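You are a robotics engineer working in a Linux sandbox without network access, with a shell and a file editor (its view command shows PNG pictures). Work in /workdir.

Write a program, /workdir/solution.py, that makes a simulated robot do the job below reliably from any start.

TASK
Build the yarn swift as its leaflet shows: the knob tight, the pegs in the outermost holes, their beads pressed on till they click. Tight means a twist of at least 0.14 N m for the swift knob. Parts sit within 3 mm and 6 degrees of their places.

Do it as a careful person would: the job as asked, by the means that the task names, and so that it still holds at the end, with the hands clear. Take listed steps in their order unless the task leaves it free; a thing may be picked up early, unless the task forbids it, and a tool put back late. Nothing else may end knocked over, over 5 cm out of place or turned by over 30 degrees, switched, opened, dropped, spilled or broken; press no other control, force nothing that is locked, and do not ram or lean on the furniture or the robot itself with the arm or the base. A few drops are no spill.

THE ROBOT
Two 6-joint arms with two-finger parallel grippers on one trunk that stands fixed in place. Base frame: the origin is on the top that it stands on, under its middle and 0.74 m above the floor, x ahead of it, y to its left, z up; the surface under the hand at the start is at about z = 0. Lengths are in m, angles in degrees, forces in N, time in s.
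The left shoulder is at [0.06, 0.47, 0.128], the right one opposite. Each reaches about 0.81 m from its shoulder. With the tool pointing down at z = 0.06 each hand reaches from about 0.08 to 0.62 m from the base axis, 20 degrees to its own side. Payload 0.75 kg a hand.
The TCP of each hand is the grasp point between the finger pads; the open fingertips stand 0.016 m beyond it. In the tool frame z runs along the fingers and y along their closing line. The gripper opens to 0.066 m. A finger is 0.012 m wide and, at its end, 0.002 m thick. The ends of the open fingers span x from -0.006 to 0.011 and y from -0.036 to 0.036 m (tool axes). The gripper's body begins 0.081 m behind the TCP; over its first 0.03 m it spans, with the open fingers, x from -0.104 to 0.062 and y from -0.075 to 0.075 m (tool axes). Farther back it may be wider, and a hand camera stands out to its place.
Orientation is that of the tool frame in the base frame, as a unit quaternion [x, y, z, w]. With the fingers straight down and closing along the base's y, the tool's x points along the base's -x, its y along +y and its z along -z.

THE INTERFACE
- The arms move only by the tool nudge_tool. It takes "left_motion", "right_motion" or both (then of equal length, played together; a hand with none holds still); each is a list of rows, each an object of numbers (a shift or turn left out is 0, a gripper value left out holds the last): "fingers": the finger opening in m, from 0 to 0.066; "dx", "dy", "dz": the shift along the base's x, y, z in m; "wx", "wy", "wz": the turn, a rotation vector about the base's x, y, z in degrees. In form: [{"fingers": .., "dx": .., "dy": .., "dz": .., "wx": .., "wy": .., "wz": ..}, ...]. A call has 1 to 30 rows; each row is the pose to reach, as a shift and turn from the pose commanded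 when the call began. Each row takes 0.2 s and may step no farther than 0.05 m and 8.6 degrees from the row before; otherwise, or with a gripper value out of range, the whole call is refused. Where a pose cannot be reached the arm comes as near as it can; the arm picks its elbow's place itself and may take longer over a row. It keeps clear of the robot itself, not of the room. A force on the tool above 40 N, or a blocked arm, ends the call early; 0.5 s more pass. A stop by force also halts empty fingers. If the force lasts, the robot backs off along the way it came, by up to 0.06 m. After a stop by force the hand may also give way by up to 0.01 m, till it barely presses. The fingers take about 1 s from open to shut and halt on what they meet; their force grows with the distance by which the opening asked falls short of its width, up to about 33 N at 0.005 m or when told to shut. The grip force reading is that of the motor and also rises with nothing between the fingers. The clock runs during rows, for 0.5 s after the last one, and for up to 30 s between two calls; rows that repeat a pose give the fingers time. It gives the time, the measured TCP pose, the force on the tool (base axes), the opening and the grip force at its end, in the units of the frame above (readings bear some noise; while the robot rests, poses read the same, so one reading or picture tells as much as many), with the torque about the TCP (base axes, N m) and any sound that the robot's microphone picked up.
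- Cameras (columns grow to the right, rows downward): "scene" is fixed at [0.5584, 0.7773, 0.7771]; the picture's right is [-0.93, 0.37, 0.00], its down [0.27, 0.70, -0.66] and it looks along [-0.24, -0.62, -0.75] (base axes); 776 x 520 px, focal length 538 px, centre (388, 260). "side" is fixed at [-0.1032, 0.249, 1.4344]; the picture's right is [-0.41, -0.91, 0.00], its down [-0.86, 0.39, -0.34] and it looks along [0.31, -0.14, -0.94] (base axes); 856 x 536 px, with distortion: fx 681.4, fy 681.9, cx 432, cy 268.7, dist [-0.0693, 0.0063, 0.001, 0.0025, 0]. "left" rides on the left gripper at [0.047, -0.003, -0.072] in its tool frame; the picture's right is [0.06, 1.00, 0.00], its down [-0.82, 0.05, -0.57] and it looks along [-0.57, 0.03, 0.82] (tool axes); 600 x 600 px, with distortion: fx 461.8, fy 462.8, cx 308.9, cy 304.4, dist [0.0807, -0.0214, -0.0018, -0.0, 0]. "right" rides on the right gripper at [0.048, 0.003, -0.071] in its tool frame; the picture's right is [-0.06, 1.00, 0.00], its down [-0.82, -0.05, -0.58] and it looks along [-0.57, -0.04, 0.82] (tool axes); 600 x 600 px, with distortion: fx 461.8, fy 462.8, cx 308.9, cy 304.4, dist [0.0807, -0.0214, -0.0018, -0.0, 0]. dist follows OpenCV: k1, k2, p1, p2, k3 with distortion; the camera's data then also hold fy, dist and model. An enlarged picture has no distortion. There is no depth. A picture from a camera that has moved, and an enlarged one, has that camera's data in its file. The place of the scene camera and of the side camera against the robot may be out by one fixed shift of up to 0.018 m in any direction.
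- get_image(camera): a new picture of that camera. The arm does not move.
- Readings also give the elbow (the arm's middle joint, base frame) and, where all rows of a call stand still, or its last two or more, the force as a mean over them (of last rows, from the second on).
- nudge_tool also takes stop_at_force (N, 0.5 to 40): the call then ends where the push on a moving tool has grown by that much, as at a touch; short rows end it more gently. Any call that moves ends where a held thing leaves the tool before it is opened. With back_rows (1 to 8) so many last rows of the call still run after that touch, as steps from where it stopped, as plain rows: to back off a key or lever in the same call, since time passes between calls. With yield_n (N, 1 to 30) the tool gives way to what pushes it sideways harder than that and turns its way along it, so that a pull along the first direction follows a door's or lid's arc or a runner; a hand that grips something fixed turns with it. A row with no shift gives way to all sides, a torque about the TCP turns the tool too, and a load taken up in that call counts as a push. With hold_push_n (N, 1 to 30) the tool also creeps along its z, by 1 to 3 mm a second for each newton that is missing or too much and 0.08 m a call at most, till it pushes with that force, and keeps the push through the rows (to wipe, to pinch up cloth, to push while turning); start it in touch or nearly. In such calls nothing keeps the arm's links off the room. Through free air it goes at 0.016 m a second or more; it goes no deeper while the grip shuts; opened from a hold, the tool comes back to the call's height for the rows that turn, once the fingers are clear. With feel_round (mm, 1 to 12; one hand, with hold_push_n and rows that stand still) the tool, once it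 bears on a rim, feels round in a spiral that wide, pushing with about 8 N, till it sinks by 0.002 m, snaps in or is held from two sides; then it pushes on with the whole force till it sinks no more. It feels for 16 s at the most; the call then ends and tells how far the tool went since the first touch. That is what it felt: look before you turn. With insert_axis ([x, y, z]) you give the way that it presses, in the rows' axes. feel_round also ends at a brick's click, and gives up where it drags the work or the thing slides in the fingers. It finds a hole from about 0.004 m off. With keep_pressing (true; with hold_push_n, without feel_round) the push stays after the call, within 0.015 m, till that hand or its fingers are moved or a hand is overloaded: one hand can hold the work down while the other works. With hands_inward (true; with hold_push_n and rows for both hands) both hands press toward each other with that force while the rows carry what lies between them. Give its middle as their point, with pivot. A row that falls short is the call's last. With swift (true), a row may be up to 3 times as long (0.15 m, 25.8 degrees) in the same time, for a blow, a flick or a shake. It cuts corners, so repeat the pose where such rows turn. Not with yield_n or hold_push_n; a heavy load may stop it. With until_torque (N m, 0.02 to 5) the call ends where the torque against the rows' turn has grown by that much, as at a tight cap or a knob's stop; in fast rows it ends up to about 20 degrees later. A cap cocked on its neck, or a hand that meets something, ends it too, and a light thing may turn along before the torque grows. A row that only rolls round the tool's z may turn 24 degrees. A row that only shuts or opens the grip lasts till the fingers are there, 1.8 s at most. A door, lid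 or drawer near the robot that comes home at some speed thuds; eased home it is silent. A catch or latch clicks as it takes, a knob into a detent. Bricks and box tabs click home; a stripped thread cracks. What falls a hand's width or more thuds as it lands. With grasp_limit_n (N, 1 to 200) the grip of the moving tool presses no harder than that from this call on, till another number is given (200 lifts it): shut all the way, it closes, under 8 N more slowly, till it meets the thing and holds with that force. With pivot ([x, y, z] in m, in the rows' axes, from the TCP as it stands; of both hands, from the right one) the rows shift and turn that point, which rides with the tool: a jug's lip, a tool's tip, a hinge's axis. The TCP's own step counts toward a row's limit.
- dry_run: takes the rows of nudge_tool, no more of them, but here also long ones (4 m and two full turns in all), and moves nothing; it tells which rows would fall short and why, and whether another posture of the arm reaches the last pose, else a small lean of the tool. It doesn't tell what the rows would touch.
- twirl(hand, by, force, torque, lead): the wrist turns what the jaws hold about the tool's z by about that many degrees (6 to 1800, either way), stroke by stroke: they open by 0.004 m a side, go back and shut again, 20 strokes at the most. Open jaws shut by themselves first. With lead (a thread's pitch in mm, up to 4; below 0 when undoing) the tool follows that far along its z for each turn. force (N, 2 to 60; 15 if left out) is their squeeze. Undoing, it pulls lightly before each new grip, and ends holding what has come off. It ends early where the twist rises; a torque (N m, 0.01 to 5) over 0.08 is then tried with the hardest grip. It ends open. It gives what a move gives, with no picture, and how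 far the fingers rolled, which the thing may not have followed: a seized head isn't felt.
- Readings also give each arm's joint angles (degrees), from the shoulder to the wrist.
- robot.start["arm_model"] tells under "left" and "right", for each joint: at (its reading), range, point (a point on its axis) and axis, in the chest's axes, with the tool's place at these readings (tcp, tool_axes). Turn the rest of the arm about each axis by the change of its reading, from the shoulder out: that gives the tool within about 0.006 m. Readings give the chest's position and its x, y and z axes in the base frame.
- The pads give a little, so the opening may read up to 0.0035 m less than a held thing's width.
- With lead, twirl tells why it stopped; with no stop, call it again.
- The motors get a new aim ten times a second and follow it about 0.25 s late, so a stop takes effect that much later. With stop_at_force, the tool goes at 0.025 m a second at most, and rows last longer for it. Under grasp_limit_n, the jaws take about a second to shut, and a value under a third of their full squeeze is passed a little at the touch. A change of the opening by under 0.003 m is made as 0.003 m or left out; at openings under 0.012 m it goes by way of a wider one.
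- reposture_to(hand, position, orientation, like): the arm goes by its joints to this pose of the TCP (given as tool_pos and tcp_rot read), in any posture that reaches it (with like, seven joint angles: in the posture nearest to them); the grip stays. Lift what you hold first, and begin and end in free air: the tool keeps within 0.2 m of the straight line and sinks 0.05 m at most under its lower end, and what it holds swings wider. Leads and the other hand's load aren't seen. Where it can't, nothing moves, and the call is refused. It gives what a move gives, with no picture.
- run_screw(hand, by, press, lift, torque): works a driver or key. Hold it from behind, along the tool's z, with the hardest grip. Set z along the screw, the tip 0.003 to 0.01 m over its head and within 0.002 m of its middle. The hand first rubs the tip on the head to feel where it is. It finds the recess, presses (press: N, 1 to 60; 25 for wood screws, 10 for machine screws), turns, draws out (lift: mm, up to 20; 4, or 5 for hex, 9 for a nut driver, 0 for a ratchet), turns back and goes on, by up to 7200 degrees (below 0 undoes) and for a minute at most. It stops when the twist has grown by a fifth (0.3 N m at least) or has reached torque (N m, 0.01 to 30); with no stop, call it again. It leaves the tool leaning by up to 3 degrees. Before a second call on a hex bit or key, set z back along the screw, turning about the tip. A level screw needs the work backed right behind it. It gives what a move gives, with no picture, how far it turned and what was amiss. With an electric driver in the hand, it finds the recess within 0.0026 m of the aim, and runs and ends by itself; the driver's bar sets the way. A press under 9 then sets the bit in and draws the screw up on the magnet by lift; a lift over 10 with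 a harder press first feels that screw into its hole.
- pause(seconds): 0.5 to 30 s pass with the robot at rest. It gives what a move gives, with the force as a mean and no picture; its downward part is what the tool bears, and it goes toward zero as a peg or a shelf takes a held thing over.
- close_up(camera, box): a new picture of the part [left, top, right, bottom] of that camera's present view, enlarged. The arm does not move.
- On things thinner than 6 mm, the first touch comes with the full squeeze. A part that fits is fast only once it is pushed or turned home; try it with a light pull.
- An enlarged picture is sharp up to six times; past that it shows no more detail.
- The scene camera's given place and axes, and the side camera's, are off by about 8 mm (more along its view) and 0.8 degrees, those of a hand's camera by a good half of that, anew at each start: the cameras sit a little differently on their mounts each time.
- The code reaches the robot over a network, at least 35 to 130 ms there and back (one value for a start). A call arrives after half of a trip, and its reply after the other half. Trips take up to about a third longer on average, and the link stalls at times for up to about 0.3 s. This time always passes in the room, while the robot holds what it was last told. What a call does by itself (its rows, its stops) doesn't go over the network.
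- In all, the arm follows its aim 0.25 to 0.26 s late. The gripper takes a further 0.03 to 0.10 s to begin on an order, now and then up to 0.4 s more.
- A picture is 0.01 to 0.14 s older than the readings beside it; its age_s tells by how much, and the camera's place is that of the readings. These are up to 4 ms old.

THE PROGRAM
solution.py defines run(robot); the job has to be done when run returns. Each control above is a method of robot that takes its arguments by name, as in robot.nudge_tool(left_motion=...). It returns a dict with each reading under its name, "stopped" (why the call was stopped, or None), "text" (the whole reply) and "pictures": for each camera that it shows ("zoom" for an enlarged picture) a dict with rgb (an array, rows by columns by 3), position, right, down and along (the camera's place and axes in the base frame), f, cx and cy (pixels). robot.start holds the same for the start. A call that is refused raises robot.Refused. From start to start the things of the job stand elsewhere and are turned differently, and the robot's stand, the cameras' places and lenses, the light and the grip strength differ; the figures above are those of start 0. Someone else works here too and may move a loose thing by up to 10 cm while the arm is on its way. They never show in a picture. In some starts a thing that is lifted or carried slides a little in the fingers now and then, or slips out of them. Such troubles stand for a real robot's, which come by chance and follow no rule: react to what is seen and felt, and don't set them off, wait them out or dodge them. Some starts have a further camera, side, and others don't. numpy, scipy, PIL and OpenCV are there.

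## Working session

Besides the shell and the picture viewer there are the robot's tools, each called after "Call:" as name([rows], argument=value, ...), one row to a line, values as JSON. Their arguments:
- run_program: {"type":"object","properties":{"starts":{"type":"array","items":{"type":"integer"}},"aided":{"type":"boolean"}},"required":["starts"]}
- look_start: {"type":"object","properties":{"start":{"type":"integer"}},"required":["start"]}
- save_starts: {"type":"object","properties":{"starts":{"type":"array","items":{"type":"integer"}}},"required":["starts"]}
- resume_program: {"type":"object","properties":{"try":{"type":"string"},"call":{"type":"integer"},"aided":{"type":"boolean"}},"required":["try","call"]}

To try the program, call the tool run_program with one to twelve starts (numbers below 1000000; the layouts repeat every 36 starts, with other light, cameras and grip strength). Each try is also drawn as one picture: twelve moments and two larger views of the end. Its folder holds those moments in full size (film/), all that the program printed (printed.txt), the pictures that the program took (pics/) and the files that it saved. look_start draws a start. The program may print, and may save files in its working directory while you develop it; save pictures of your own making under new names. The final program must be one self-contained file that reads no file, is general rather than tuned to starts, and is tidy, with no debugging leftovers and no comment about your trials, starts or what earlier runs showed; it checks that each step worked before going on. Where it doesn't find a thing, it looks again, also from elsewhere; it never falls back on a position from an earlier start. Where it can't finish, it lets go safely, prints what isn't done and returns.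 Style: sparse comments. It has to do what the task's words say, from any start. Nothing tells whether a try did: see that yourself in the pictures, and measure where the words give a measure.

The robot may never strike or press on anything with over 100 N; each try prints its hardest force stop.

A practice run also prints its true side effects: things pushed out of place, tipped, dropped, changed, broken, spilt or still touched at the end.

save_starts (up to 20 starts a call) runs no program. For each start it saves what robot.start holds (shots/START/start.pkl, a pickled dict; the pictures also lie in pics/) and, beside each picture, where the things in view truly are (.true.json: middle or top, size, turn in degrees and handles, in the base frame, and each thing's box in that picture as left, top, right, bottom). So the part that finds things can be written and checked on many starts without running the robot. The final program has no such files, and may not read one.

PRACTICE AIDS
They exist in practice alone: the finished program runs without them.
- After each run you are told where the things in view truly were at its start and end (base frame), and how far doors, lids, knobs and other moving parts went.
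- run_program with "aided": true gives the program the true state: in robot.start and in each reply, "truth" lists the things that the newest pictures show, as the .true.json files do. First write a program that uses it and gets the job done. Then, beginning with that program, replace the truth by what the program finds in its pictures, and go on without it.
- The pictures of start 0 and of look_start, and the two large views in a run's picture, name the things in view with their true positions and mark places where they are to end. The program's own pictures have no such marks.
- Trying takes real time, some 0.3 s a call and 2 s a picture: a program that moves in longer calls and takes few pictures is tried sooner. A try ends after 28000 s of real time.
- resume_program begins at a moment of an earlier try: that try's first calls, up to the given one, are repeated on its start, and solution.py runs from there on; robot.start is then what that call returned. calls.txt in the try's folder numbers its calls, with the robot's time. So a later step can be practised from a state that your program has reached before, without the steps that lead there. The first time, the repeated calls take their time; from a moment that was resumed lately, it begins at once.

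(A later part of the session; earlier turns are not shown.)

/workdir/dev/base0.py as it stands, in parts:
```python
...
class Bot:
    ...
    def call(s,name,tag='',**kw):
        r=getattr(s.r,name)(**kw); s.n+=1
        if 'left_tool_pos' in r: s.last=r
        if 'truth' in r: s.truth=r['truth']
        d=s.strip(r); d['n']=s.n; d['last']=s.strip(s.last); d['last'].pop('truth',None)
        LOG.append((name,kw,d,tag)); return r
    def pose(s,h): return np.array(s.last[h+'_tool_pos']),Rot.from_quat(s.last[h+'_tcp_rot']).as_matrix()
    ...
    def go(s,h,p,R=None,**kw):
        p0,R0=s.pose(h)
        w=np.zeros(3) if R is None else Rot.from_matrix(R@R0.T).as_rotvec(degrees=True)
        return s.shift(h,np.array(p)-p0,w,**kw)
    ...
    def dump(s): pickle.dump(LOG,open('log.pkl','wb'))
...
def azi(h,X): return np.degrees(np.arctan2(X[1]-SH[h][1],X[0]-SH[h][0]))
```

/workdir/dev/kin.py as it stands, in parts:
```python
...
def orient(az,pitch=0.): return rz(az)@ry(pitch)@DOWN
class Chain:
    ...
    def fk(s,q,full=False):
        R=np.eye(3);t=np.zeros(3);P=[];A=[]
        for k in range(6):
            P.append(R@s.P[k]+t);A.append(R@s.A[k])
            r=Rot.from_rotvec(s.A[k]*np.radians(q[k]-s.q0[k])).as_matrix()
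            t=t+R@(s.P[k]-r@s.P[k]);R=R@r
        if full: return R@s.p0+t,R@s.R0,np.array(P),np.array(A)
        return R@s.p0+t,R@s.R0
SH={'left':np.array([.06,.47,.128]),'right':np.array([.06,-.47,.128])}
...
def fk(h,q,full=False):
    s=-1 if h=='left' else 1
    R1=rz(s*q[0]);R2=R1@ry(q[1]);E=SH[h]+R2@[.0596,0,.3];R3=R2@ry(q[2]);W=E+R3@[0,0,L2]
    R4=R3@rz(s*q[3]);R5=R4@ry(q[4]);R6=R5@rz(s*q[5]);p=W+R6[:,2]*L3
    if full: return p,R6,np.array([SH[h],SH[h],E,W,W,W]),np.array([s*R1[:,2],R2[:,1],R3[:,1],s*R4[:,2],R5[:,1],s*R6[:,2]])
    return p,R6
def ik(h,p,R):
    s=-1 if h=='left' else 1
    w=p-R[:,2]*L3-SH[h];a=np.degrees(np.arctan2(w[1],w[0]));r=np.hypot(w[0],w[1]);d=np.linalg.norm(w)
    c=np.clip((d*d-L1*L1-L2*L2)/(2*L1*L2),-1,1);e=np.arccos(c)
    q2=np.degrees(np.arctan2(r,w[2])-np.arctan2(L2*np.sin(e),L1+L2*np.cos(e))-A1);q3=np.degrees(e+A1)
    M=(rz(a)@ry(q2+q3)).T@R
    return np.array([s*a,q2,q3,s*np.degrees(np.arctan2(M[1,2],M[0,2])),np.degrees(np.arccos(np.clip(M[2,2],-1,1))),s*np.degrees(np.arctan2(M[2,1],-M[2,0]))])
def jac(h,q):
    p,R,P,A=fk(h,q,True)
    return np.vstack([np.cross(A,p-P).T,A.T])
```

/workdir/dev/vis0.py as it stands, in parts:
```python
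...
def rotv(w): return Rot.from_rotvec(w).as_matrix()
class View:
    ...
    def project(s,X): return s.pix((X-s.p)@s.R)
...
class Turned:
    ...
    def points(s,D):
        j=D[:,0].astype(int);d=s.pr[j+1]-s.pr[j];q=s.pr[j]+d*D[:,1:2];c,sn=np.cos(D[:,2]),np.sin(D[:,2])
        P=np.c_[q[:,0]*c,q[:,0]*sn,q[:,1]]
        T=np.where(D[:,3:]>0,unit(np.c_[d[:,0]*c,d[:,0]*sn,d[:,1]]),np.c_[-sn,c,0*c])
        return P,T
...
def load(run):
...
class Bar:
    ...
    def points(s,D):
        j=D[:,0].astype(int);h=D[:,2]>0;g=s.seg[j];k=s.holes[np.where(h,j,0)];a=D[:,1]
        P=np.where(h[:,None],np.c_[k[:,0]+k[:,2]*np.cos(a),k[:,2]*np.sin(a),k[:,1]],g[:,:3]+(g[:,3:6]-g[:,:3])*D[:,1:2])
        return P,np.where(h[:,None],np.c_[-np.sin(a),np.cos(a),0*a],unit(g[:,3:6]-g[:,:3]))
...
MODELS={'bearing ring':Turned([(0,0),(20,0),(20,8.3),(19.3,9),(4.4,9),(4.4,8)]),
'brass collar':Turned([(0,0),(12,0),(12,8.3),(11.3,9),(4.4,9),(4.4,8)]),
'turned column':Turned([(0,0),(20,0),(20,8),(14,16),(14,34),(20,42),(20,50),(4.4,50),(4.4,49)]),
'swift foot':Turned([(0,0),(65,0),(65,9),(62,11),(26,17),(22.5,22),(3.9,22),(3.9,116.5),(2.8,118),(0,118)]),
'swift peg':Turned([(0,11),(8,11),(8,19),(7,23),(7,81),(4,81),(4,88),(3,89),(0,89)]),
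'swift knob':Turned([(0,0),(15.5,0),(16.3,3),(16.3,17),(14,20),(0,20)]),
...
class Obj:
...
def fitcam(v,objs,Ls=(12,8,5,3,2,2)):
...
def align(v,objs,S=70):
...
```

View /workdir/view/m.png

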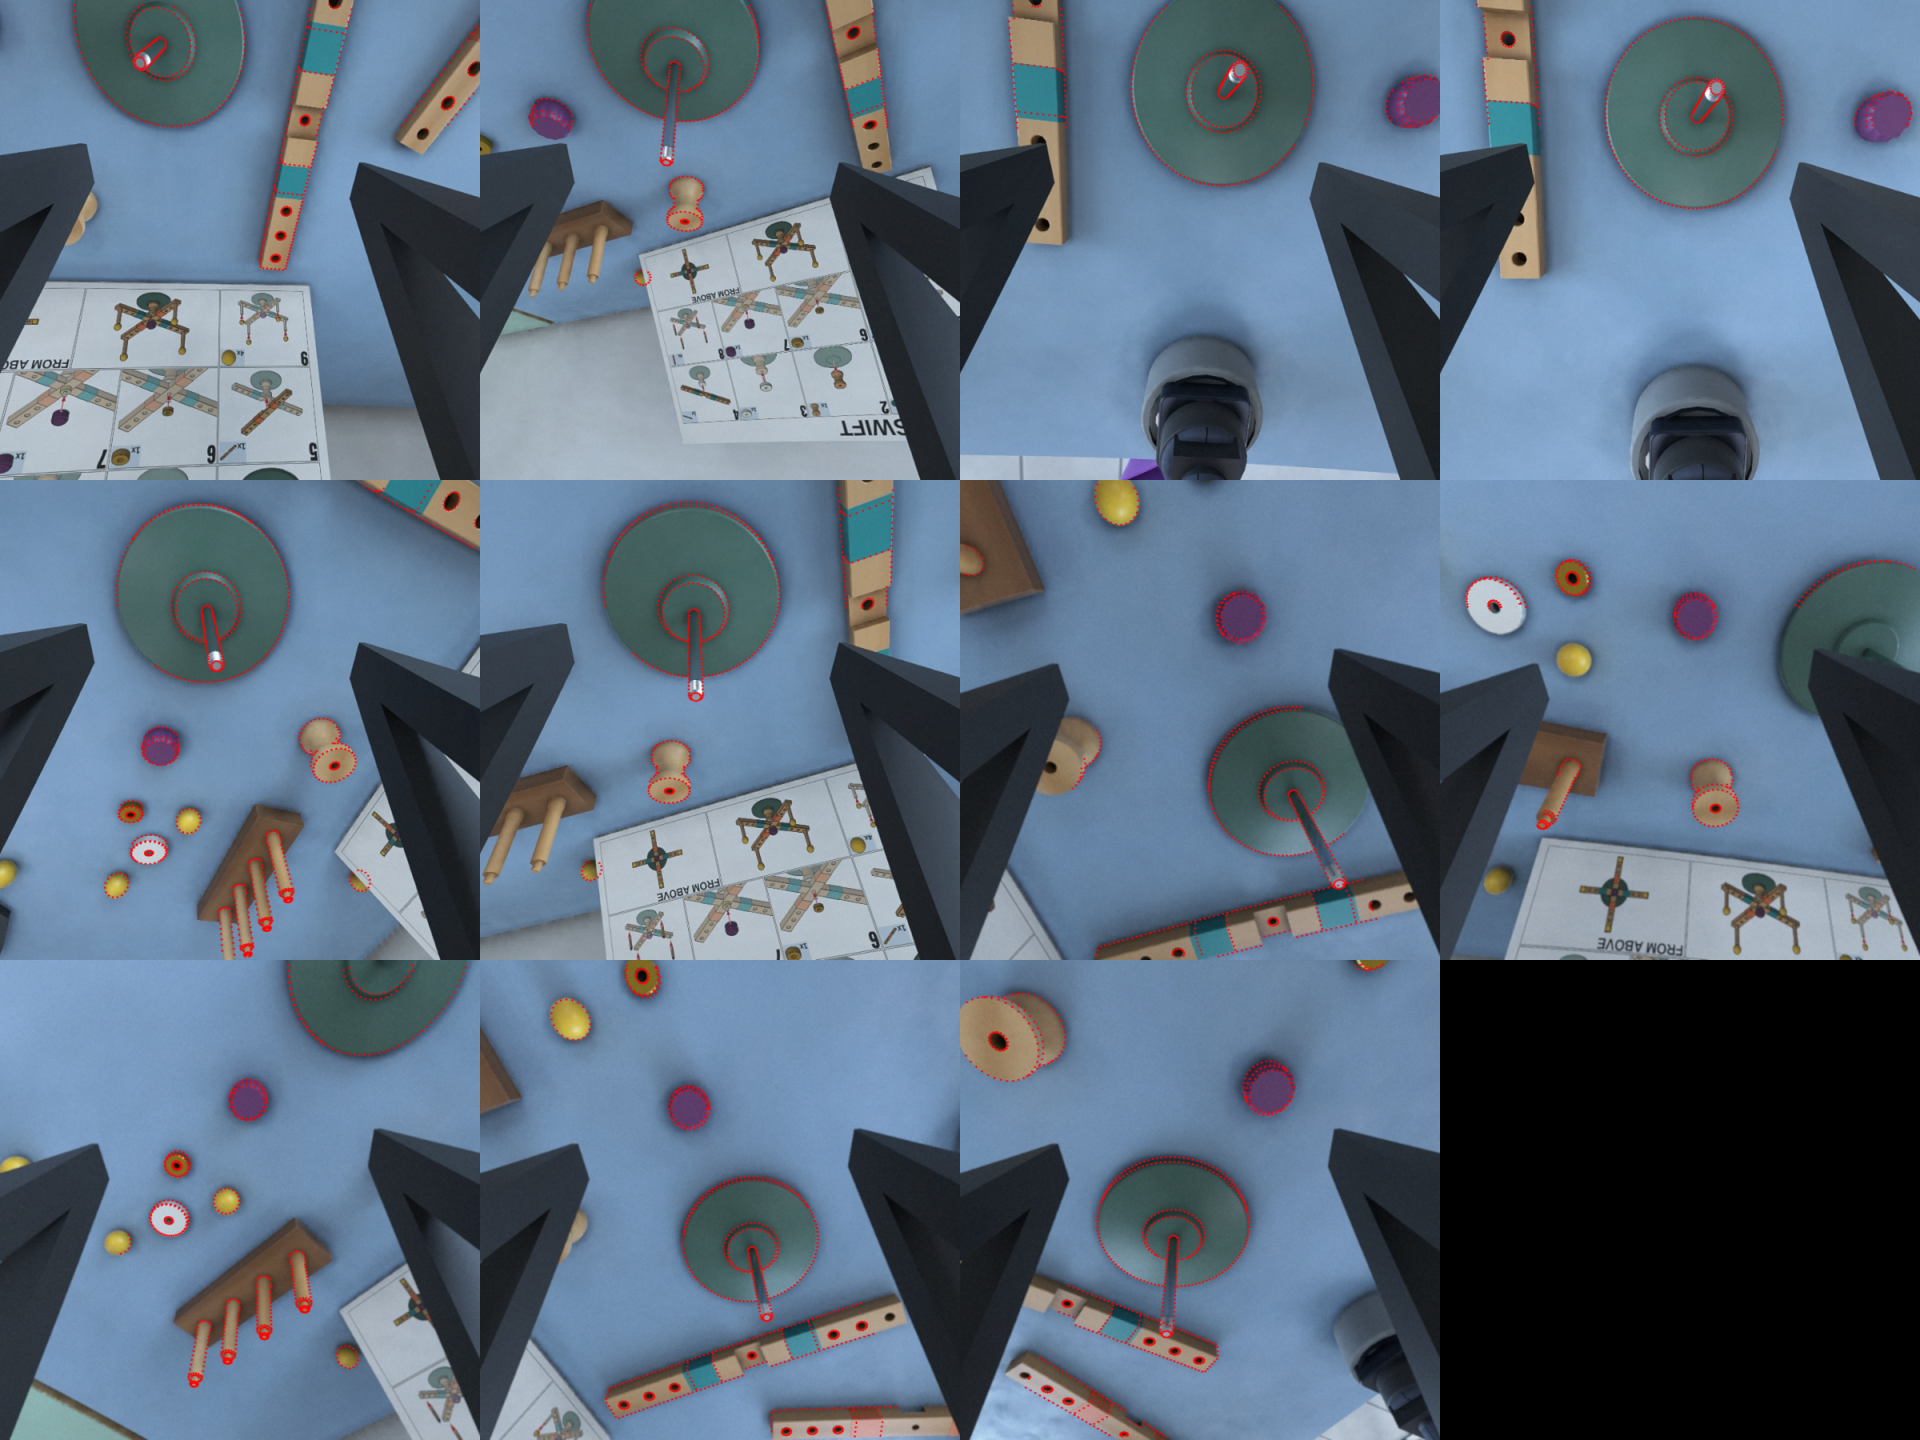

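```bash
cd /workdir; cat > dev/c2.py <<'E'
import sys;sys.path.insert(0,'/workdir/dev')
from vis0 import *
from scipy.sparse import lil_matrix
run=sys.argv[1]
LOG,V=load(run)
objs=[Obj(t) for t in LOG[0][2]['truth'] if t['name'] in MODELS]
P0=[o.p.copy() for o in objs]
prev=None
for v in V:
    if v.tag=='step' and prev is not None and prev.tag=='step': v.R=prev.R@prev.R0.T@v.R0;v.p=v.p0+prev.p-prev.p0
    else: align(v,objs)
    v.q=fitcam(v,objs);prev=v
W=[v for v in V if v.tag=='cal' and v.q>.4]
for it in range(3):
    # objects (x,y,yaw) + cameras + f scale + c
    nO=len(objs);base=[(v.p.copy(),v.R.copy()) for v in W];ob=[(o.p.copy(),o.R.copy()) for o in objs]
    loc=[[o.m.points(s[0])[0] if len(s[0]) else np.zeros((0,3)) for o,s in zip(objs,v.obs)] for v in W]
    fc=[(v.f.copy(),v.c.copy()) for v in W]
    def res(x):
        for k,o in enumerate(objs):
            o.p=ob[k][0]+[x[3*k],x[3*k+1],0];o.R=rotv([0,0,x[3*k+2] if 'arm' in o.name else 0])@ob[k][1]
        r=[]
        for i,v in enumerate(W):
            y=x[3*nO+6*i:3*nO+6*i+6];v.p=base[i][0]+y[3:];v.R=rotv(y[:3])@base[i][1]
            X=np.concatenate([P@o.R.T+o.p for P,o in zip(loc[i],objs)]);tg,n,w=[np.concatenate([s[k] for s in v.obs]) for k in(1,2,3)]
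            r.append(((v.project(X)-tg)*n).sum(1)*w)
        return np.concatenate(r+[np.concatenate([(o.p-p)[:2]/.0003*.3 for o,p in zip(objs,P0)]),x[2:3*nO:3]])
    x0=np.zeros(3*nO+6*len(W));m=len(res(x0));S=lil_matrix((m,len(x0)),dtype=int);S[:,:3*nO]=1;i0=0
    for i,v in enumerate(W): k=sum(len(s[0]) for s in v.obs);S[i0:i0+k,3*nO+6*i:3*nO+6*i+6]=1;i0+=k
    from scipy.optimize._numdiff import approx_derivative,group_columns
    x=x0;S=S.tocsr();gr=group_columns(S)
    for _ in range(4):
        r=res(x);J=approx_derivative(res,x,method='2-point',abs_step=1e-6,sparsity=(S,gr));w=1/(1+(r/.5)**2);w[-3*nO:]=1
        H=(J.T@J.multiply(w[:,None])).toarray();x=x-np.linalg.solve(H+1e-3*np.eye(len(x)),J.T@(w*r))
    r=res(x);print(np.median(abs(r)))
    for v in W: v.q=fitcam(v,objs,(2,2))
for o,p in zip(objs,P0): print(o.name,(o.p-p)*1000)
for v in V: v.q=fitcam(v,objs,(3,2,2))
pickle.dump([dict(tag=v.tag,cam=v.cam,p=v.p,R=v.R,p0=v.p0,R0=v.R0,last=v.last,q=v.q,n=v.n,N=sum(len(s[0]) for s in v.obs)) for v in V],open(run+'/poses.pkl','wb'))
print(np.round([v.q for v in V],2))
E
time python3 dev/c2.py runs/005_start1
cat > dev/c3.py <<'E'
import sys;sys.path.insert(0,'/workdir/dev')
from kin import *
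import pickle
np.set_printoptions(precision=2,suppress=True,linewidth=200)
V=pickle.load(open(sys.argv[1]+'/poses.pkl','rb'))
for h in('left','right'):
  for v in V:
    if v['cam']!=h: continue
    d=v['last'];p=np.array(d[h+'_tool_pos']);R=Rot.from_quat(d[h+'_tcp_rot']).as_matrix();q=ik(h,p,R)
    E=v['R']@v['R0'].T;pt=v['p']+E@(p-v['p0'])
    print(v['tag'],v['n'],'q',np.round(q),'dtcp',(pt-p)*1000,'w',Rot.from_matrix(E).as_rotvec(degrees=True),'dq',ik(h,pt,E@R)-q,round(v['q'],2))
E
python3 dev/c3.py runs/005_start1 | cut -c1-170
```

```text
0.3564338601410047
0.3514706357215407
0.3500164743355447
swift foot [-0.2467  0.809   0.    ]
turned column [0.4807 0.6317 0.    ]
bearing ring [ 0.1968 -0.2614  0.    ]
brass collar [-0.2069  0.07    0.    ]
teal swift arm [-0.2229  1.046   0.    ]
orange swift arm [-0.1859  0.5704  0.    ]
swift peg [ 0.2503 -0.282   0.    ]
swift peg [ 0.2711 -0.5667  0.    ]
swift peg [ 0.3657 -0.7209  0.    ]
swift peg [ 0.6514 -1.1966  0.    ]
swift knob [-0.374  -0.0187  0.    ]
peg bead [-0.5371 -0.1535  0.    ]
peg bead [0.4903 0.4125 0.    ]
peg bead [-1.0818 -0.5466  0.    ]
peg bead [0.1491 0.2068 0.    ]
[0.69 0.66 0.63 0.66 0.67 0.67 0.75 0.68 0.7  0.73 0.71 0.77 0.69 0.7  0.66 0.77 0.81 0.72 0.75 0.66 0.67 0.65 0.66 0.62 0.68 0.71 0.7  0.64 0.73 0.71 0.72 0.73 0.72 0.71 0.71 0.71 0.73 0.73 0.73
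 0.73 0.72 0.72 0.73 0.73 0.74 0.73 0.74 0.73 0.74 0.73 0.73 0.7  0.7  0.72 0.72 0.71 0.73 0.7  0.73 0.71 0.74 0.73 0.72 0.72 0.71 0.73 0.73 0.72 0.72 0.71 0.72 0.72 0.73 0.72 0.73 0.51 0.51 0.46
 0.46 0.56 0.46 0.53 0.61 0.62 0.58 0.56 0.52 0.48 0.62 0.58 0.48 0.56 0.46 0.58 0.55 0.59 0.64 0.53 0.56 0.54 0.58]
cal 4 q [ 62.  29.  37.   6. 118.  64.] dtcp [ 2.54  1.31 -4.72] w [ 2.45 -4.95  5.5 ] dq [ 1.8  -1.08  2.61 -5.64 -1.86  4.99] 0.69
cal 7 q [ 70.  -8. 101.  -0.  80.  14.] dtcp [11.32 -4.14 -0.73] w [ 0.83 -5.    3.19] dq [ 1.64  1.02 -0.7  -5.63 -0.85  5.27] 0.66
cal 11 q [ 58.   6.  78.  13.  90. 118.] dtcp [-0.62  3.52 -6.33] w [ 2.95 -3.52  3.93] dq [ 2.33 -0.72  1.56 -5.18 -1.12  5.68] 0.63
cal 15 q [47. 20. 71. 31. 94. 83.] dtcp [ -2.26   4.83 -13.29] w [ 5.64 -2.88  2.87] dq [ 1.97 -0.6   1.7  -5.49 -1.31  4.93] 0.66
cal 18 q [70. 11. 78. -1. 88. 28.] dtcp [ 9.25 -2.71 -1.58] w [ 1.06 -5.27  3.56] dq [ 1.55  0.76 -0.5  -5.59 -0.71  5.1 ] 0.67
cal 21 q [ 83.  -4.  95. -17.  76.  54.] dtcp [ 7.53 -5.13  4.66] w [-1.43 -4.54  2.92] dq [ 1.54  0.6  -0.36 -5.48 -0.45  5.21] 0.67
cal 25 q [  70.   28.   52.   -9.  100. -106.] dtcp [ -2.8  -12.52  -2.17] w [ 0.11 -5.28  4.08] dq [ 2.76  2.13 -2.51 -5.1  -0.05  6.06] 0.75
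cal 33 q [  75.    6.   75.  -25.   90. -111.] dtcp [ -3.22 -13.19   3.09] w [-1.85 -4.89  3.22] dq [ 3.09  1.53 -0.98 -5.27 -0.53  6.56] 0.68
cal 38 q [ 80.   6.  92. -27.  79. -92.] dtcp [ -2.09 -16.08   3.24] w [-2.27 -4.98  1.84] dq [ 2.77  1.93 -1.56 -5.08 -0.4   6.3 ] 0.7
cal 42 q [ 44.   8.  90.  17.  84. -95.] dtcp [ 2.99 -7.53 -6.04] w [ 4.06 -3.47  2.86] dq [ 2.99  1.29 -1.47 -5.24 -1.01  6.53] 0.73
cal 46 q [  77.   18.   70.  -13.   90. -105.] dtcp [ -3.01 -13.2   -0.38] w [-0.94 -5.05  3.22] dq [ 2.8   1.93 -1.92 -5.08 -0.29  6.09] 0.71
cal 49 q [ 78.  17.  80. -27.  89. -79.] dtcp [  0.01 -16.38   2.59] w [-2.06 -5.91  1.96] dq [ 2.42  2.17 -2.13 -5.01 -0.3   5.87] 0.77
cal 53 q [ 41.  -7.  94.  13.  88. -71.] dtcp [ 7.52 -5.11 -3.79] w [ 3.45 -3.36  3.84] dq [ 2.9   1.16 -1.07 -5.43 -1.34  6.32] 0.69
cal 56 q [ 69.  37.  29. -16. 114. -94.] dtcp [ -2.41 -12.06  -0.72] w [-0.44 -5.22  5.11] dq [ 2.5   3.91 -6.16 -5.45  1.58  5.03] 0.7
cal 59 q [  59.   18.   59.   -4.  101. -115.] dtcp [ -1.34 -10.74  -1.85] w [ 1.21 -4.89  4.39] dq [ 3.03  1.2  -1.05 -5.12 -0.76  6.47] 0.66
cal 62 q [  79.   14.   77.  -18.   83. -103.] dtcp [ -3.34 -13.93   1.19] w [-1.63 -4.8   2.69] dq [ 2.77  1.82 -1.67 -5.1  -0.42  6.15] 0.77
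cal 67 q [ 71.  25.  59. -16.  99. -83.] dtcp [  0.17 -13.63   0.38] w [-0.6  -5.88  3.49] dq [ 2.52  2.21 -2.59 -5.17 -0.15  5.77] 0.81
cal 72 q [  73.   13.   66.  -17.   98. -100.] dtcp [ -1.87 -13.25   0.76] w [-0.94 -5.44  3.9 ] dq [ 2.98  1.85 -1.64 -5.26 -0.43  6.45] 0.72
cal 75 q [  61.   20.   70.    0.   89. -106.] dtcp [ -0.63 -11.32  -3.26] w [ 1.47 -4.83  3.45] dq [ 2.89  1.58 -1.68 -5.13 -0.56  6.34] 0.75
cal 78 q [ 69.  20.  58. -18. 105. -91.] dtcp [ -0.34 -13.13   0.54] w [-0.44 -5.89  3.99] dq [ 2.77  1.99 -2.03 -5.24 -0.37  6.07] 0.66
cal 82 q [ 69.  21.  60.  -2. 101.  -5.] dtcp [ 7.9  -7.28 -1.77] w [ 0.96 -5.8   4.17] dq [ 1.79  1.64 -1.91 -5.63 -0.34  5.19] 0.67
cal 85 q [ 62.  36.  27.  15. 114. 114.] dtcp [-4.08  0.99 -7.51] w [ 2.79 -3.54  5.74] dq [ 2.28 -3.05  6.45 -5.6  -3.57  5.02] 0.65
cal 89 q [ 42.  41.  37.  35. 116.  74.] dtcp [ -2.12   2.17 -13.78] w [ 6.45 -2.91  3.76] dq [ 1.71 -1.47  3.57 -5.98 -2.07  3.92] 0.66
cal 92 q [ 75.  18.  63.   1. 100.  70.] dtcp [ 5.24  0.17 -3.31] w [ 1.12 -5.44  4.28] dq [ 1.79  0.03  0.68 -5.53 -0.79  5.24] 0.62
cal 95 q [ 45.   3.  83.  14.  95. -80.] dtcp [ 5.74 -7.05 -5.84] w [ 3.6  -3.69  3.93] dq [ 2.76  1.26 -1.17 -5.17 -1.3   6.2 ] 0.68
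cal 98 q [76. 18. 69. -3. 93. 51.] dtcp [ 7.66 -1.72 -1.13] w [ 0.52 -5.53  3.64] dq [ 1.54  0.44 -0.05 -5.51 -0.61  4.99] 0.71
step 101 q [67. 31. 59.  0. 91. -0.] dtcp [13.91  0.11  1.51] w [ 1.38 -4.7   2.39] dq [ 0.45  0.96 -1.8  -4.84  0.43  2.77] 0.7
step 103 q [67. 31. 59.  0. 91. -0.] dtcp [10.21 -5.62 -4.15] w [ 1.14 -5.31  3.13] dq [ 1.26  1.6  -1.77 -5.32 -0.58  4.39] 0.64
step 105 q [67. 31. 59.  0. 91. -0.] dtcp [ 7.52 -6.3  -3.39] w [ 1.33 -5.55  3.54] dq [ 1.68  1.62 -1.94 -5.61 -0.28  5.2 ] 0.73
step 107 q [67. 31. 59.  0. 91. -0.] dtcp [ 7.55 -6.25 -3.37] w [ 1.34 -5.56  3.55] dq [ 1.68  1.61 -1.93 -5.62 -0.28  5.2 ] 0.71
step 109 q [67. 31. 59.  0. 91. -1.] dtcp [ 7.89 -6.29 -2.95] w [ 1.35 -5.54  3.54] dq [ 1.64  1.66 -2.09 -5.61 -0.16  5.15] 0.72
step 111 q [67. 31. 59.  0. 91. -1.] dtcp [ 7.77 -6.32 -3.  ] w [ 1.35 -5.57  3.55] dq [ 1.67  1.66 -2.07 -5.63 -0.18  5.17] 0.73
step 113 q [67. 31. 59.  0. 91. -1.] dtcp [ 7.76 -6.35 -3.05] w [ 1.35 -5.56  3.55] dq [ 1.67  1.66 -2.07 -5.63 -0.19  5.19] 0.72
step 115 q [67. 31. 59.  0. 91. -1.] dtcp [ 7.76 -6.35 -2.97] w [ 1.35 -5.56  3.56] dq [ 1.67  1.67 -2.08 -5.63 -0.16  5.19] 0.71
step 117 q [67. 31. 59.  0. 91. -1.] dtcp [ 7.7  -6.02 -3.24] w [ 1.34 -5.54  3.57] dq [ 1.66  1.58 -1.88 -5.62 -0.28  5.2 ] 0.71
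step 119 q [67. 31. 59.  0. 91. -1.] dtcp [ 7.69 -6.07 -3.29] w [ 1.34 -5.54  3.58] dq [ 1.66  1.59 -1.89 -5.62 -0.28  5.21] 0.71
step 121 q [67. 31. 59.  0. 91. -1.] dtcp [ 7.82 -6.04 -3.28] w [ 1.34 -5.53  3.56] dq [ 1.64  1.59 -1.89 -5.6  -0.28  5.18] 0.73
step 123 q [67. 31. 59.  0. 91. -1.] dtcp [ 7.65 -6.45 -3.27] w [ 1.33 -5.54  3.52] dq [ 1.68  1.66 -2.02 -5.6  -0.24  5.19] 0.73
step 125 q [67. 31. 59.  0. 91. -1.] dtcp [ 7.66 -6.4  -3.3 ] w [ 1.32 -5.54  3.52] dq [ 1.67  1.64 -1.98 -5.6  -0.27  5.19] 0.73
step 127 q [67. 30. 60.  0. 91. -0.] dtcp [ 7.75 -6.43 -2.94] w [ 1.34 -5.53  3.5 ] dq [ 1.67  1.68 -2.1  -5.6  -0.15  5.17] 0.73
step 129 q [67. 30. 60.  0. 91. -0.] dtcp [ 7.81 -6.35 -2.97] w [ 1.34 -5.52  3.49] dq [ 1.65  1.66 -2.08 -5.58 -0.16  5.14] 0.72
step 131 q [67. 30. 60.  0. 91. -0.] dtcp [ 7.9  -6.25 -3.22] w [ 1.35 -5.53  3.5 ] dq [ 1.64  1.65 -2.01 -5.59 -0.21  5.15] 0.72
step 133 q [67. 30. 60.  0. 91. -0.] dtcp [ 7.84 -6.27 -3.17] w [ 1.35 -5.53  3.5 ] dq [ 1.65  1.65 -2.02 -5.59 -0.2   5.16] 0.73
step 135 q [67. 30. 60.  0. 91. -0.] dtcp [ 7.95 -6.09 -3.13] w [ 1.32 -5.51  3.52] dq [ 1.62  1.6  -1.94 -5.58 -0.25  5.14] 0.73
step 137 q [67. 30. 60.  0. 91. -0.] dtcp [ 7.84 -6.14 -3.26] w [ 1.34 -5.52  3.51] dq [ 1.64  1.61 -1.93 -5.59 -0.26  5.17] 0.74
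step 139 q [67. 30. 60.  0. 91. -0.] dtcp [ 7.88 -6.19 -3.15] w [ 1.32 -5.52  3.51] dq [ 1.64  1.61 -1.95 -5.58 -0.26  5.16] 0.73
step 141 q [67. 30. 60.  0. 91. -0.] dtcp [ 7.85 -6.34 -3.22] w [ 1.35 -5.53  3.51] dq [ 1.65  1.66 -2.02 -5.6  -0.21  5.17] 0.74
step 143 q [67. 30. 61.  0. 90. -0.] dtcp [ 7.62 -6.34 -3.08] w [ 1.31 -5.53  3.46] dq [ 1.68  1.59 -1.92 -5.59 -0.28  5.19] 0.73
step 145 q [67. 30. 61.  0. 90. -0.] dtcp [ 7.76 -6.26 -3.04] w [ 1.31 -5.51  3.46] dq [ 1.65  1.6  -1.95 -5.57 -0.24  5.16] 0.74
step 147 q [67. 30. 61.  0. 90. -0.] dtcp [ 7.66 -6.29 -2.99] w [ 1.32 -5.54  3.46] dq [ 1.68  1.6  -1.94 -5.59 -0.24  5.18] 0.73
step 149 q [67. 30. 61.  0. 90. -0.] dtcp [ 7.82 -6.36 -3.16] w [ 1.32 -5.53  3.46] dq [ 1.66  1.63 -1.97 -5.59 -0.25  5.17] 0.73
step 151 q [67. 30. 60.  0. 91. -0.] dtcp [ 7.86 -6.19 -3.01] w [ 1.33 -5.51  3.53] dq [ 1.65  1.62 -1.97 -5.59 -0.21  5.14] 0.7
step 153 q [67. 30. 60.  0. 91. -0.] dtcp [ 7.75 -6.33 -2.9 ] w [ 1.33 -5.5   3.55] dq [ 1.67  1.65 -2.04 -5.61 -0.18  5.16] 0.7
step 155 q [67. 30. 60.  0. 91. -0.] dtcp [ 7.72 -6.29 -2.88] w [ 1.32 -5.5   3.56] dq [ 1.67  1.63 -2.01 -5.61 -0.2   5.17] 0.72
step 157 q [67. 30. 59.  0. 91. -0.] dtcp [ 7.73 -6.46 -3.08] w [ 1.28 -5.45  3.61] dq [ 1.65  1.66 -2.03 -5.56 -0.23  5.15] 0.72
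step 159 q [67. 30. 59.  0. 91. -0.] dtcp [ 7.67 -6.29 -3.09] w [ 1.3  -5.49  3.62] dq [ 1.67  1.62 -1.97 -5.61 -0.25  5.19] 0.71
step 161 q [67. 30. 59.  0. 91. -0.] dtcp [ 7.61 -6.28 -3.05] w [ 1.3  -5.48  3.62] dq [ 1.67  1.62 -1.97 -5.6  -0.24  5.18] 0.73
step 163 q [67. 30. 59.  0. 91. -0.] dtcp [ 7.7  -6.32 -3.09] w [ 1.29 -5.45  3.63] dq [ 1.65  1.64 -2.   -5.57 -0.22  5.16] 0.7
step 165 q [67. 30. 59.  0. 91. -0.] dtcp [ 7.58 -6.26 -3.19] w [ 1.31 -5.47  3.59] dq [ 1.67  1.62 -1.94 -5.59 -0.25  5.17] 0.73
step 167 q [67. 30. 59.  0. 91. -0.] dtcp [ 7.77 -6.34 -3.25] w [ 1.31 -5.5   3.61] dq [ 1.66  1.65 -1.98 -5.61 -0.25  5.19] 0.71
step 169 q [67. 30. 59.  0. 91. -0.] dtcp [ 7.81 -6.08 -2.83] w [ 1.33 -5.54  3.59] dq [ 1.66  1.59 -1.96 -5.64 -0.21  5.17] 0.74
step 171 q [67. 30. 59.  0. 91. -0.] dtcp [ 7.74 -6.11 -2.8 ] w [ 1.33 -5.53  3.59] dq [ 1.66  1.6  -1.98 -5.63 -0.19  5.17] 0.73
step 173 q [67. 30. 59.  0. 91. -0.] dtcp [ 7.78 -6.11 -2.82] w [ 1.33 -5.53  3.59] dq [ 1.66  1.61 -2.   -5.62 -0.18  5.15] 0.72
step 175 q [67. 30. 59.  0. 92. -0.] dtcp [ 7.8  -6.3  -2.98] w [ 1.33 -5.52  3.6 ] dq [ 1.65  1.66 -2.05 -5.58 -0.18  5.14] 0.72
step 177 q [67. 30. 59.  0. 92. -0.] dtcp [ 7.73 -6.32 -2.98] w [ 1.34 -5.54  3.62] dq [ 1.67  1.66 -2.06 -5.61 -0.17  5.17] 0.71
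step 179 q [67. 30. 59.  0. 91. -0.] dtcp [ 7.87 -6.48 -3.11] w [ 1.32 -5.51  3.62] dq [ 1.65  1.7  -2.1  -5.6  -0.18  5.16] 0.73
step 181 q [67. 30. 59.  0. 91. -0.] dtcp [ 7.84 -6.39 -3.02] w [ 1.31 -5.49  3.62] dq [ 1.65  1.68 -2.07 -5.6  -0.18  5.16] 0.73
step 183 q [67. 30. 59.  0. 91. -0.] dtcp [ 7.82 -6.46 -2.97] w [ 1.31 -5.49  3.61] dq [ 1.66  1.69 -2.11 -5.61 -0.16  5.16] 0.72
step 185 q [67. 30. 59.  0. 91. -0.] dtcp [ 7.82 -6.45 -2.98] w [ 1.31 -5.5   3.61] dq [ 1.66  1.69 -2.1  -5.61 -0.17  5.17] 0.72
step 187 q [67. 30. 59.  0. 91. -0.] dtcp [ 7.48 -6.49 -3.03] w [ 1.31 -5.49  3.61] dq [ 1.7   1.67 -2.05 -5.62 -0.19  5.2 ] 0.71
step 189 q [67. 30. 59.  0. 91. -0.] dtcp [ 7.62 -6.46 -2.99] w [ 1.28 -5.45  3.61] dq [ 1.67  1.65 -2.03 -5.59 -0.22  5.18] 0.72
step 191 q [67. 30. 59.  0. 91. -0.] dtcp [ 7.72 -6.24 -3.05] w [ 1.3  -5.48  3.57] dq [ 1.66  1.61 -1.96 -5.61 -0.24  5.18] 0.72
step 193 q [67. 30. 59.  0. 90. -0.] dtcp [ 7.74 -6.18 -3.03] w [ 1.29 -5.47  3.57] dq [ 1.65  1.6  -1.94 -5.6  -0.25  5.17] 0.73
step 195 q [67. 30. 59.  0. 91. -0.] dtcp [ 7.55 -6.32 -3.04] w [ 1.3  -5.5   3.57] dq [ 1.68  1.61 -1.96 -5.61 -0.24  5.2 ] 0.72
step 197 q [67. 30. 59.  0. 91. -0.] dtcp [ 7.57 -6.29 -3.02] w [ 1.29 -5.49  3.57] dq [ 1.68  1.61 -1.95 -5.6  -0.24  5.19] 0.73
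cal 202 q [ 52. -23. 128.   3.  52.  -7.] dtcp [ 0.01 -0.83 -5.25] w [ 0.45  3.45 -2.31] dq [-1.73  1.12 -0.19  3.13  0.89 -0.18] 0.51
cal 205 q [ 54.  -6.  99.   4.  76. -22.] dtcp [-2.96 -2.18 -4.28] w [ 0.01  3.25 -2.  ] dq [-1.17  0.5   0.23  2.48  1.13  0.78] 0.51
cal 208 q [ 74.  20.  58. -10. 110. -55.] dtcp [-2.46 -9.01 -5.57] w [-0.94  2.01 -1.7 ] dq [-0.86 -1.11  2.76  1.9  -0.    1.23] 0.46
cal 211 q [ 63. -10.  90.  -1.  98. -25.] dtcp [-5.15 -4.74 -5.49] w [-0.36  2.53 -1.52] dq [-0.92 -0.43  1.51  2.09  0.41  0.93] 0.46
cal 214 q [ 59.  23.  64.  -6. 108. -21.] dtcp [-2.67 -5.57 -3.66] w [-0.49  2.48 -2.04] dq [-1.07 -0.02  0.96  2.15  0.85  1.03] 0.56
cal 217 q [  56.   21.   66.    5.   96. -113.] dtcp [ -1.55 -10.63  -4.48] w [ 0.19  2.84 -2.05] dq [-1.71 -1.23  3.    2.47 -0.35  0.38] 0.46
cal 220 q [ 62.  -1. 100.  -3.  73.   9.] dtcp [-1.34 -3.48 -5.88] w [-0.25  2.91 -2.24] dq [-1.3   0.55  0.31  2.4   0.78  0.53] 0.53
cal 223 q [ 49.  22.  73.  28. 102.  62.] dtcp [ 0.58 -1.2   1.07] w [-0.29  2.99 -1.37] dq [-1.05  0.85 -0.46  2.3   1.51  1.01] 0.61
cal 226 q [ 52.  20.  61.  19. 109.  63.] dtcp [-0.11 -2.85 -1.12] w [-0.16  2.68 -1.11] dq [-1.12  0.4   0.28  2.19  0.97  0.68] 0.62
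cal 229 q [58.  6. 81.  5. 98. 39.] dtcp [-1.55 -3.14 -3.7 ] w [-0.11  2.72 -1.63] dq [-1.27  0.22  0.67  2.28  0.62  0.54] 0.58
cal 234 q [ 75.  19.  65.  -1.  97. 113.] dtcp [ 2.88 -5.92 -5.1 ] w [-0.74  2.34 -1.74] dq [-1.49 -0.17  1.27  2.07  0.25  0.46] 0.56
cal 239 q [ 61.  -3. 101.  -0.  73.   9.] dtcp [-1.02 -2.8  -5.45] w [-0.2   3.07 -2.16] dq [-1.41  0.66  0.18  2.54  0.86  0.38] 0.52
cal 242 q [ 54.  10.  75.   3.  94. -55.] dtcp [-3.7  -4.53 -3.55] w [-0.27  2.86 -1.57] dq [-1.    0.01  0.78  2.15  1.07  0.83] 0.48
cal 245 q [ 51.  14.  65.  12. 107.  76.] dtcp [ 1.67 -3.25 -1.79] w [ 0.15  2.93 -1.21] dq [-1.58  0.65 -0.11  2.48  1.18  0.37] 0.62
cal 248 q [ 63.  11.  67.   5. 101. 104.] dtcp [ 2.23 -4.84 -3.04] w [-0.16  2.74 -1.34] dq [-1.73  0.1   0.61  2.42  0.71  0.16] 0.58
cal 251 q [ 57. -19. 119.   6.  69. -22.] dtcp [-3.01 -1.87 -5.07] w [-0.06  3.22 -2.11] dq [-1.42  0.61  0.47  2.63  0.73  0.29] 0.48
cal 254 q [68.  3. 91. -5. 80. 34.] dtcp [ 0.14 -4.1  -5.72] w [-0.5   2.95 -2.11] dq [-1.5   0.5   0.26  2.52  0.85  0.34] 0.56
cal 257 q [63. -4. 92.  2. 89. -9.] dtcp [-4.28 -4.34 -5.24] w [-0.35  2.59 -1.8 ] dq [-0.92 -0.19  1.25  2.12  0.39  0.94] 0.46
cal 260 q [ 60.  23.  54.   5. 114.  29.] dtcp [ 1.63 -3.72 -2.3 ] w [-0.44  3.19 -1.32] dq [-1.57  0.8  -0.39  2.73  1.55  0.52] 0.58
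cal 263 q [ 63.  14.  67.  -2. 111. -11.] dtcp [-2.41 -5.35 -3.85] w [-0.66  2.61 -1.64] dq [-1.13 -0.1   1.16  2.23  0.73  0.82] 0.55
cal 266 q [  58.   26.   44.    1.  112. -133.] dtcp [-0.8  -8.14 -3.82] w [-0.59  2.21 -1.13] dq [-1.14 -0.97  2.46  1.67  0.18  0.56] 0.59
cal 269 q [  59.   27.   62.    7.   96. -125.] dtcp [-1.49 -7.78 -3.25] w [-0.87  2.36 -1.77] dq [-1.03 -0.39  1.53  1.66  0.7   0.88] 0.64
cal 272 q [  84.   -4.   89.  -28.   90. -102.] dtcp [  7.84 -22.01   3.01] w [ 1.62  3.72 -2.05] dq [-3.9  -3.85  2.55  4.06 -0.47 -1.4 ] 0.53
cal 275 q [ 69.  14.  75. -15.  94. -80.] dtcp [-0.66 -7.32 -5.97] w [-1.08  2.54 -2.3 ] dq [-1.23  0.29  0.51  2.01  1.37  0.79] 0.56
cal 278 q [ 56.  16.  74.  -5.  92. -72.] dtcp [-2.91 -6.82 -5.06] w [-0.31  2.63 -2.07] dq [-1.14 -0.15  1.14  2.03  0.81  0.88] 0.54
cal 281 q [ 55.  35.  38.  12. 122.  45.] dtcp [ 1.19 -3.65 -1.83] w [-0.53  2.72 -0.95] dq [-1.16  0.86 -0.5   2.36  1.53  0.87] 0.58
real	1m12.950s
user	1m8.684s
sys	0m0.912s
```

```bash
cd /workdir; cat > dev/c4.py <<'E'
import sys;sys.path.insert(0,'/workdir/dev')
from kin import *
import pickle
from scipy.optimize import least_squares
np.set_printoptions(precision=2,suppress=True,linewidth=200)
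V=pickle.load(open(sys.argv[1]+'/poses.pkl','rb'))
rotv=lambda w:Rot.from_rotvec(w).as_matrix()
def grav(h,q):
    p,R,P,A=fk(h,q,True)
    ms=[(1,(P[1]+P[2])/2,.8),(2,(P[2]+P[3])/2,.8),(4,P[3]+R[:,2]*.09,.8)]
    t=np.zeros(6)
    for j in range(6):
        for k,c,m in ms:
            if j<=k: t[j]+=np.cross(c-P[j],[0,0,-9.81*m])@A[j]
    return t
for h in('left','right'):
  W=[v for v in V if v['cam']==h and v['tag']=='cal']
  tp=lambda v:(np.array(v['last'][h+'_tool_pos']),Rot.from_quat(v['last'][h+'_tcp_rot']).as_matrix())
  Rm=Rot.from_matrix([tp(v)[1].T@v['R0'] for v in W]).mean().as_matrix();pm=np.mean([tp(v)[1].T@(v['p0']-tp(v)[0]) for v in W],0)
  print(h,'mount',pm*1000,'scatter',np.std([tp(v)[1].T@(v['p0']-tp(v)[0]) for v in W],0)*1000)
  for v in W:
    R=v['R0']@Rm.T;v['qq']=ik(h,v['p0']-R@pm,R);v['g']=grav(h,v['qq'])
    J=jac(h,v['qq']);v['s']=np.tanh(3*np.r_[(J[:3].T@v['last'][h+'_wrist_force'])[:3],(J[3:].T@v['last'][h+'_wrist_torque'])[3:]*10])
  sig=np.r_[[5]*6,[.45]*3,[4]*3,[1]*6,[5]*6,[1]*6,[2]*6,[1]*6]
  for name,use in(('off',range(12)),('off+sag',range(18)),('off+base',list(range(12))+list(range(18,24))),('off+sag+base',range(24)),('off+sag+backlash',list(range(18))+list(range(24,30))),('off+sag+gain',list(range(18))+list(range(30,36))),('all',range(36))):
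    use=list(use)
    def res(y,raw=False):
        x=np.zeros(42);x[use]=y;r=[]
        for v in W:
            p,R=fk(h,v['qq']+x[:6]+x[12:18]*v['g']+x[24:30]*v['s']+x[30:36]*v['qq']/100)
            B=rotv(np.radians(x[21:24]));p=B@(p-SH[h])+SH[h]+x[18:21]/1000;R=B@R
            pc=p+R@(pm+x[9:12]/1000);Rc=R@rotv(np.radians(x[6:9]))@Rm
            X=v['p']+v['R'][:,2]*.3
            r.append(np.r_[(pc+Rc[:,2]*.3-X)*1000,Rot.from_matrix(Rc@v['R'].T).as_rotvec(degrees=True)*4])
        if raw: return np.array(r)
        return np.r_[np.ravel(r)/.5,y/sig[use]]
    o=least_squares(res,np.zeros(len(use)),loss='cauchy',f_scale=2);r=res(o.x,True)
    print(name,'med',np.median(abs(r),0)/[1,1,1,4,4,4],'\n   ',o.x)
E
python3 dev/c4.py runs/005_start1
```

```text
left mount [ 47.44  -2.75 -72.06] scatter [0.4  0.55 0.17]
off med [0.33 0.29 0.35 0.12 0.16 0.03] 
    [ 2.23  0.7  -0.48 -5.16 -0.61  5.62 -0.24 -0.12 -0.07 -4.25  5.3   0.73]
off+sag med [0.36 0.3  0.3  0.11 0.16 0.04] 
    [ 2.25  0.75 -1.5  -5.18 -0.54  5.63 -0.24 -0.14 -0.07 -4.21  5.29  0.91 -0.   -0.    0.27 -0.03  0.36  0.  ]
off+base med [0.11 0.09 0.14 0.04 0.04 0.02] 
    [ 0.84  0.35 -0.48 -4.93 -0.52  5.11 -0.32 -0.15 -0.07 -3.93  5.45  0.35 -2.99 -2.   -1.76  0.31 -0.25 -0.84]
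off+sag+base med [0.1  0.09 0.13 0.03 0.04 0.02] 
    [ 0.84  0.3  -0.54 -4.92 -0.51  5.11 -0.32 -0.15 -0.07 -3.94  5.45  0.44 -0.    0.01  0.03  0.1  -0.12  0.   -2.89 -2.25 -1.87  0.24 -0.28 -0.84]
off+sag+backlash med [0.28 0.31 0.31 0.1  0.13 0.05] 
    [ 2.27  0.67 -1.62 -5.2  -0.53  5.64 -0.23 -0.14 -0.07 -4.18  5.27  1.01  0.    0.01  0.3   0.07  0.37 -0.    0.01  0.01 -0.05 -0.01 -0.02  0.01]
off+sag+gain med [0.27 0.29 0.28 0.1  0.14 0.04] 
    [ 2.42 -0.41 -0.33 -5.18 -0.88  5.63 -0.25 -0.12 -0.07 -4.14  5.24  0.24  0.    0.24 -0.03 -0.64  0.72  0.   -0.27 -2.14  0.01 -0.79  0.2  -0.03]
all med [0.09 0.09 0.12 0.03 0.04 0.02] 
    [ 0.81  0.12 -0.41 -4.92 -0.49  5.11 -0.32 -0.14 -0.07 -3.95  5.44  0.61 -0.    0.04 -0.03  0.19 -0.12 -0.   -2.8  -2.43 -2.03  0.23 -0.3  -0.81 -0.    0.01  0.    0.    0.01 -0.    0.08 -0.24  0.07
  0.08  0.03  0.02]
right mount [ 47.27   3.2  -71.48] scatter [0.59 0.74 0.17]
off med [0.3  0.31 0.33 0.12 0.15 0.04] 
    [-1.36  0.04 -0.04  2.13  1.59  0.6  -0.18  0.15 -0.01 -1.29  1.66  4.52]
off+sag med [0.3  0.34 0.35 0.1  0.18 0.05] 
    [-1.36  0.01 -0.95  2.12  1.38  0.6  -0.19  0.13 -0.01 -1.29  1.66  3.53 -0.    0.01  0.32 -0.26 -0.86  0.  ]
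off+base med [0.14 0.23 0.23 0.07 0.09 0.04] 
    [-0.24  0.31  0.2   2.37  1.36  1.49 -0.21  0.17 -0.01 -1.27  2.26  4.77  6.77 -3.52  1.1   0.18 -0.34 -0.24]
off+sag+base med [0.13 0.22 0.19 0.07 0.11 0.04] 
    [-0.26  0.05  0.03  2.37  1.36  1.46 -0.21  0.2  -0.01 -1.35  2.24  4.69 -0.    0.03  0.11  0.26 -0.2  -0.    7.11 -2.46  0.53  0.32 -0.41 -0.26]
off+sag+backlash med [0.24 0.26 0.23 0.08 0.17 0.04] 
    [-1.36 -0.06 -1.14  2.12  1.4   0.6  -0.2   0.14 -0.01 -1.32  1.61  3.66  0.    0.02  0.37 -0.26 -0.88 -0.   -0.01 -0.01 -0.03 -0.   -0.05  0.01]
off+sag+gain med [0.23 0.35 0.34 0.09 0.19 0.04] 
    [-1.51  0.47 -2.04  2.11  0.98  0.6  -0.19  0.13 -0.01 -1.37  1.66  3.71 -0.   -0.1   0.57  0.06 -0.67  0.    0.26  1.27  0.23  0.55  0.47 -0.01]
all med [0.13 0.13 0.21 0.05 0.11 0.05] 
    [-0.53 -0.33  0.14  2.35  1.63  1.47 -0.21  0.22 -0.01 -1.53  2.27  6.2  -0.    0.05  0.09  0.25  0.03 -0.    7.96 -0.94  0.38  0.43 -0.45 -0.54  0.   -0.02  0.01 -0.   -0.01  0.    0.92  0.45  0.13
 -0.08 -0.07 -0.03]
```

```bash
cd /workdir
cat > dev/e3.py <<'E'
def run(robot):
    b=Bot(robot)
    rng=np.random.default_rng(0)
    def rows(h,qc,qs):
        p0,R0=fk(h,qc);out=[]
        for q in qs:
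            p,R=fk(h,q);out.append(dict(zip(('dx','dy','dz','wx','wy','wz'),map(float,np.r_[p-p0,Rot.from_matrix(R@R0.T).as_rotvec(degrees=True)]))))
        return out
    try:
      for h,P in(('left',[0.25,0.01,0.16]),('right',[0.3,-0.2,0.16])):
        P=np.array(P);R=orient(azi(h,P))
        r=b.call('reposture_to',hand=h,position=list(P),orientation=list(Rot.from_matrix(R).as_quat()));print(r['text'][-600:] if h=='left' else '')
        q0=ik(h,P,R);st={'qc':q0.copy()}
        def play(qs,tag,pause=False):
            b.call('nudge_tool',**{h+'_motion':rows(h,st['qc'],qs)});st['qc']=qs[-1].copy()
            if tag:
                p,Rm=b.pose(h);s='%s e %s dp %s'%(tag,np.round(ik(h,p,Rm)-st['qc'],2),np.round((p-fk(h,st['qc'])[0])*1000,1))
                if pause:
                    b.call('pause',seconds=1.);s+=' then %s'%np.round((b.pose(h)[0]-p)*1000,1)
                print(s)
        play([q0],'abs',True)
        qa=ik(h,P+[0.012,0.008,0.02],R)
        for name,qa,n in(('diag4',q0+[2,-2,-2,2,2,2],4),('diag12',q0+[2,-2,-2,2,2,2],12),('up4',q0+[2,2,2,2,-2,2],4)):
            for k in range(6):
                qt=q0+rng.normal(0,.15,6)
                play([qa,qa],'');play([qa+(qt-qa)*(i+1)/n for i in range(n)],name,k<2)
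        for name,amp,n,per in(('d10',1.5,10,1),('d20',1.5,20,1),('d20s',1.5,12,2),('d28',1.2,28,1)):
            for k in range(6):
                qt=q0+rng.normal(0,.4,6);A=np.array([.7,1,-1,.7,.7,.7])*amp
                play([qt+A*(1-i/n)*(-1)**i for i in range(n) for _ in range(per)]+[qt],name,k<2)
        b.go(h,[0.3,SH[h][1],0.25],orient(0))
    finally: b.dump()
E
(cat dev/base0.py; sed -n '/^def rx/p;/^L1=/,$p' dev/kin.py; cat dev/e3.py) > solution.py
```

```text
(no output)
```

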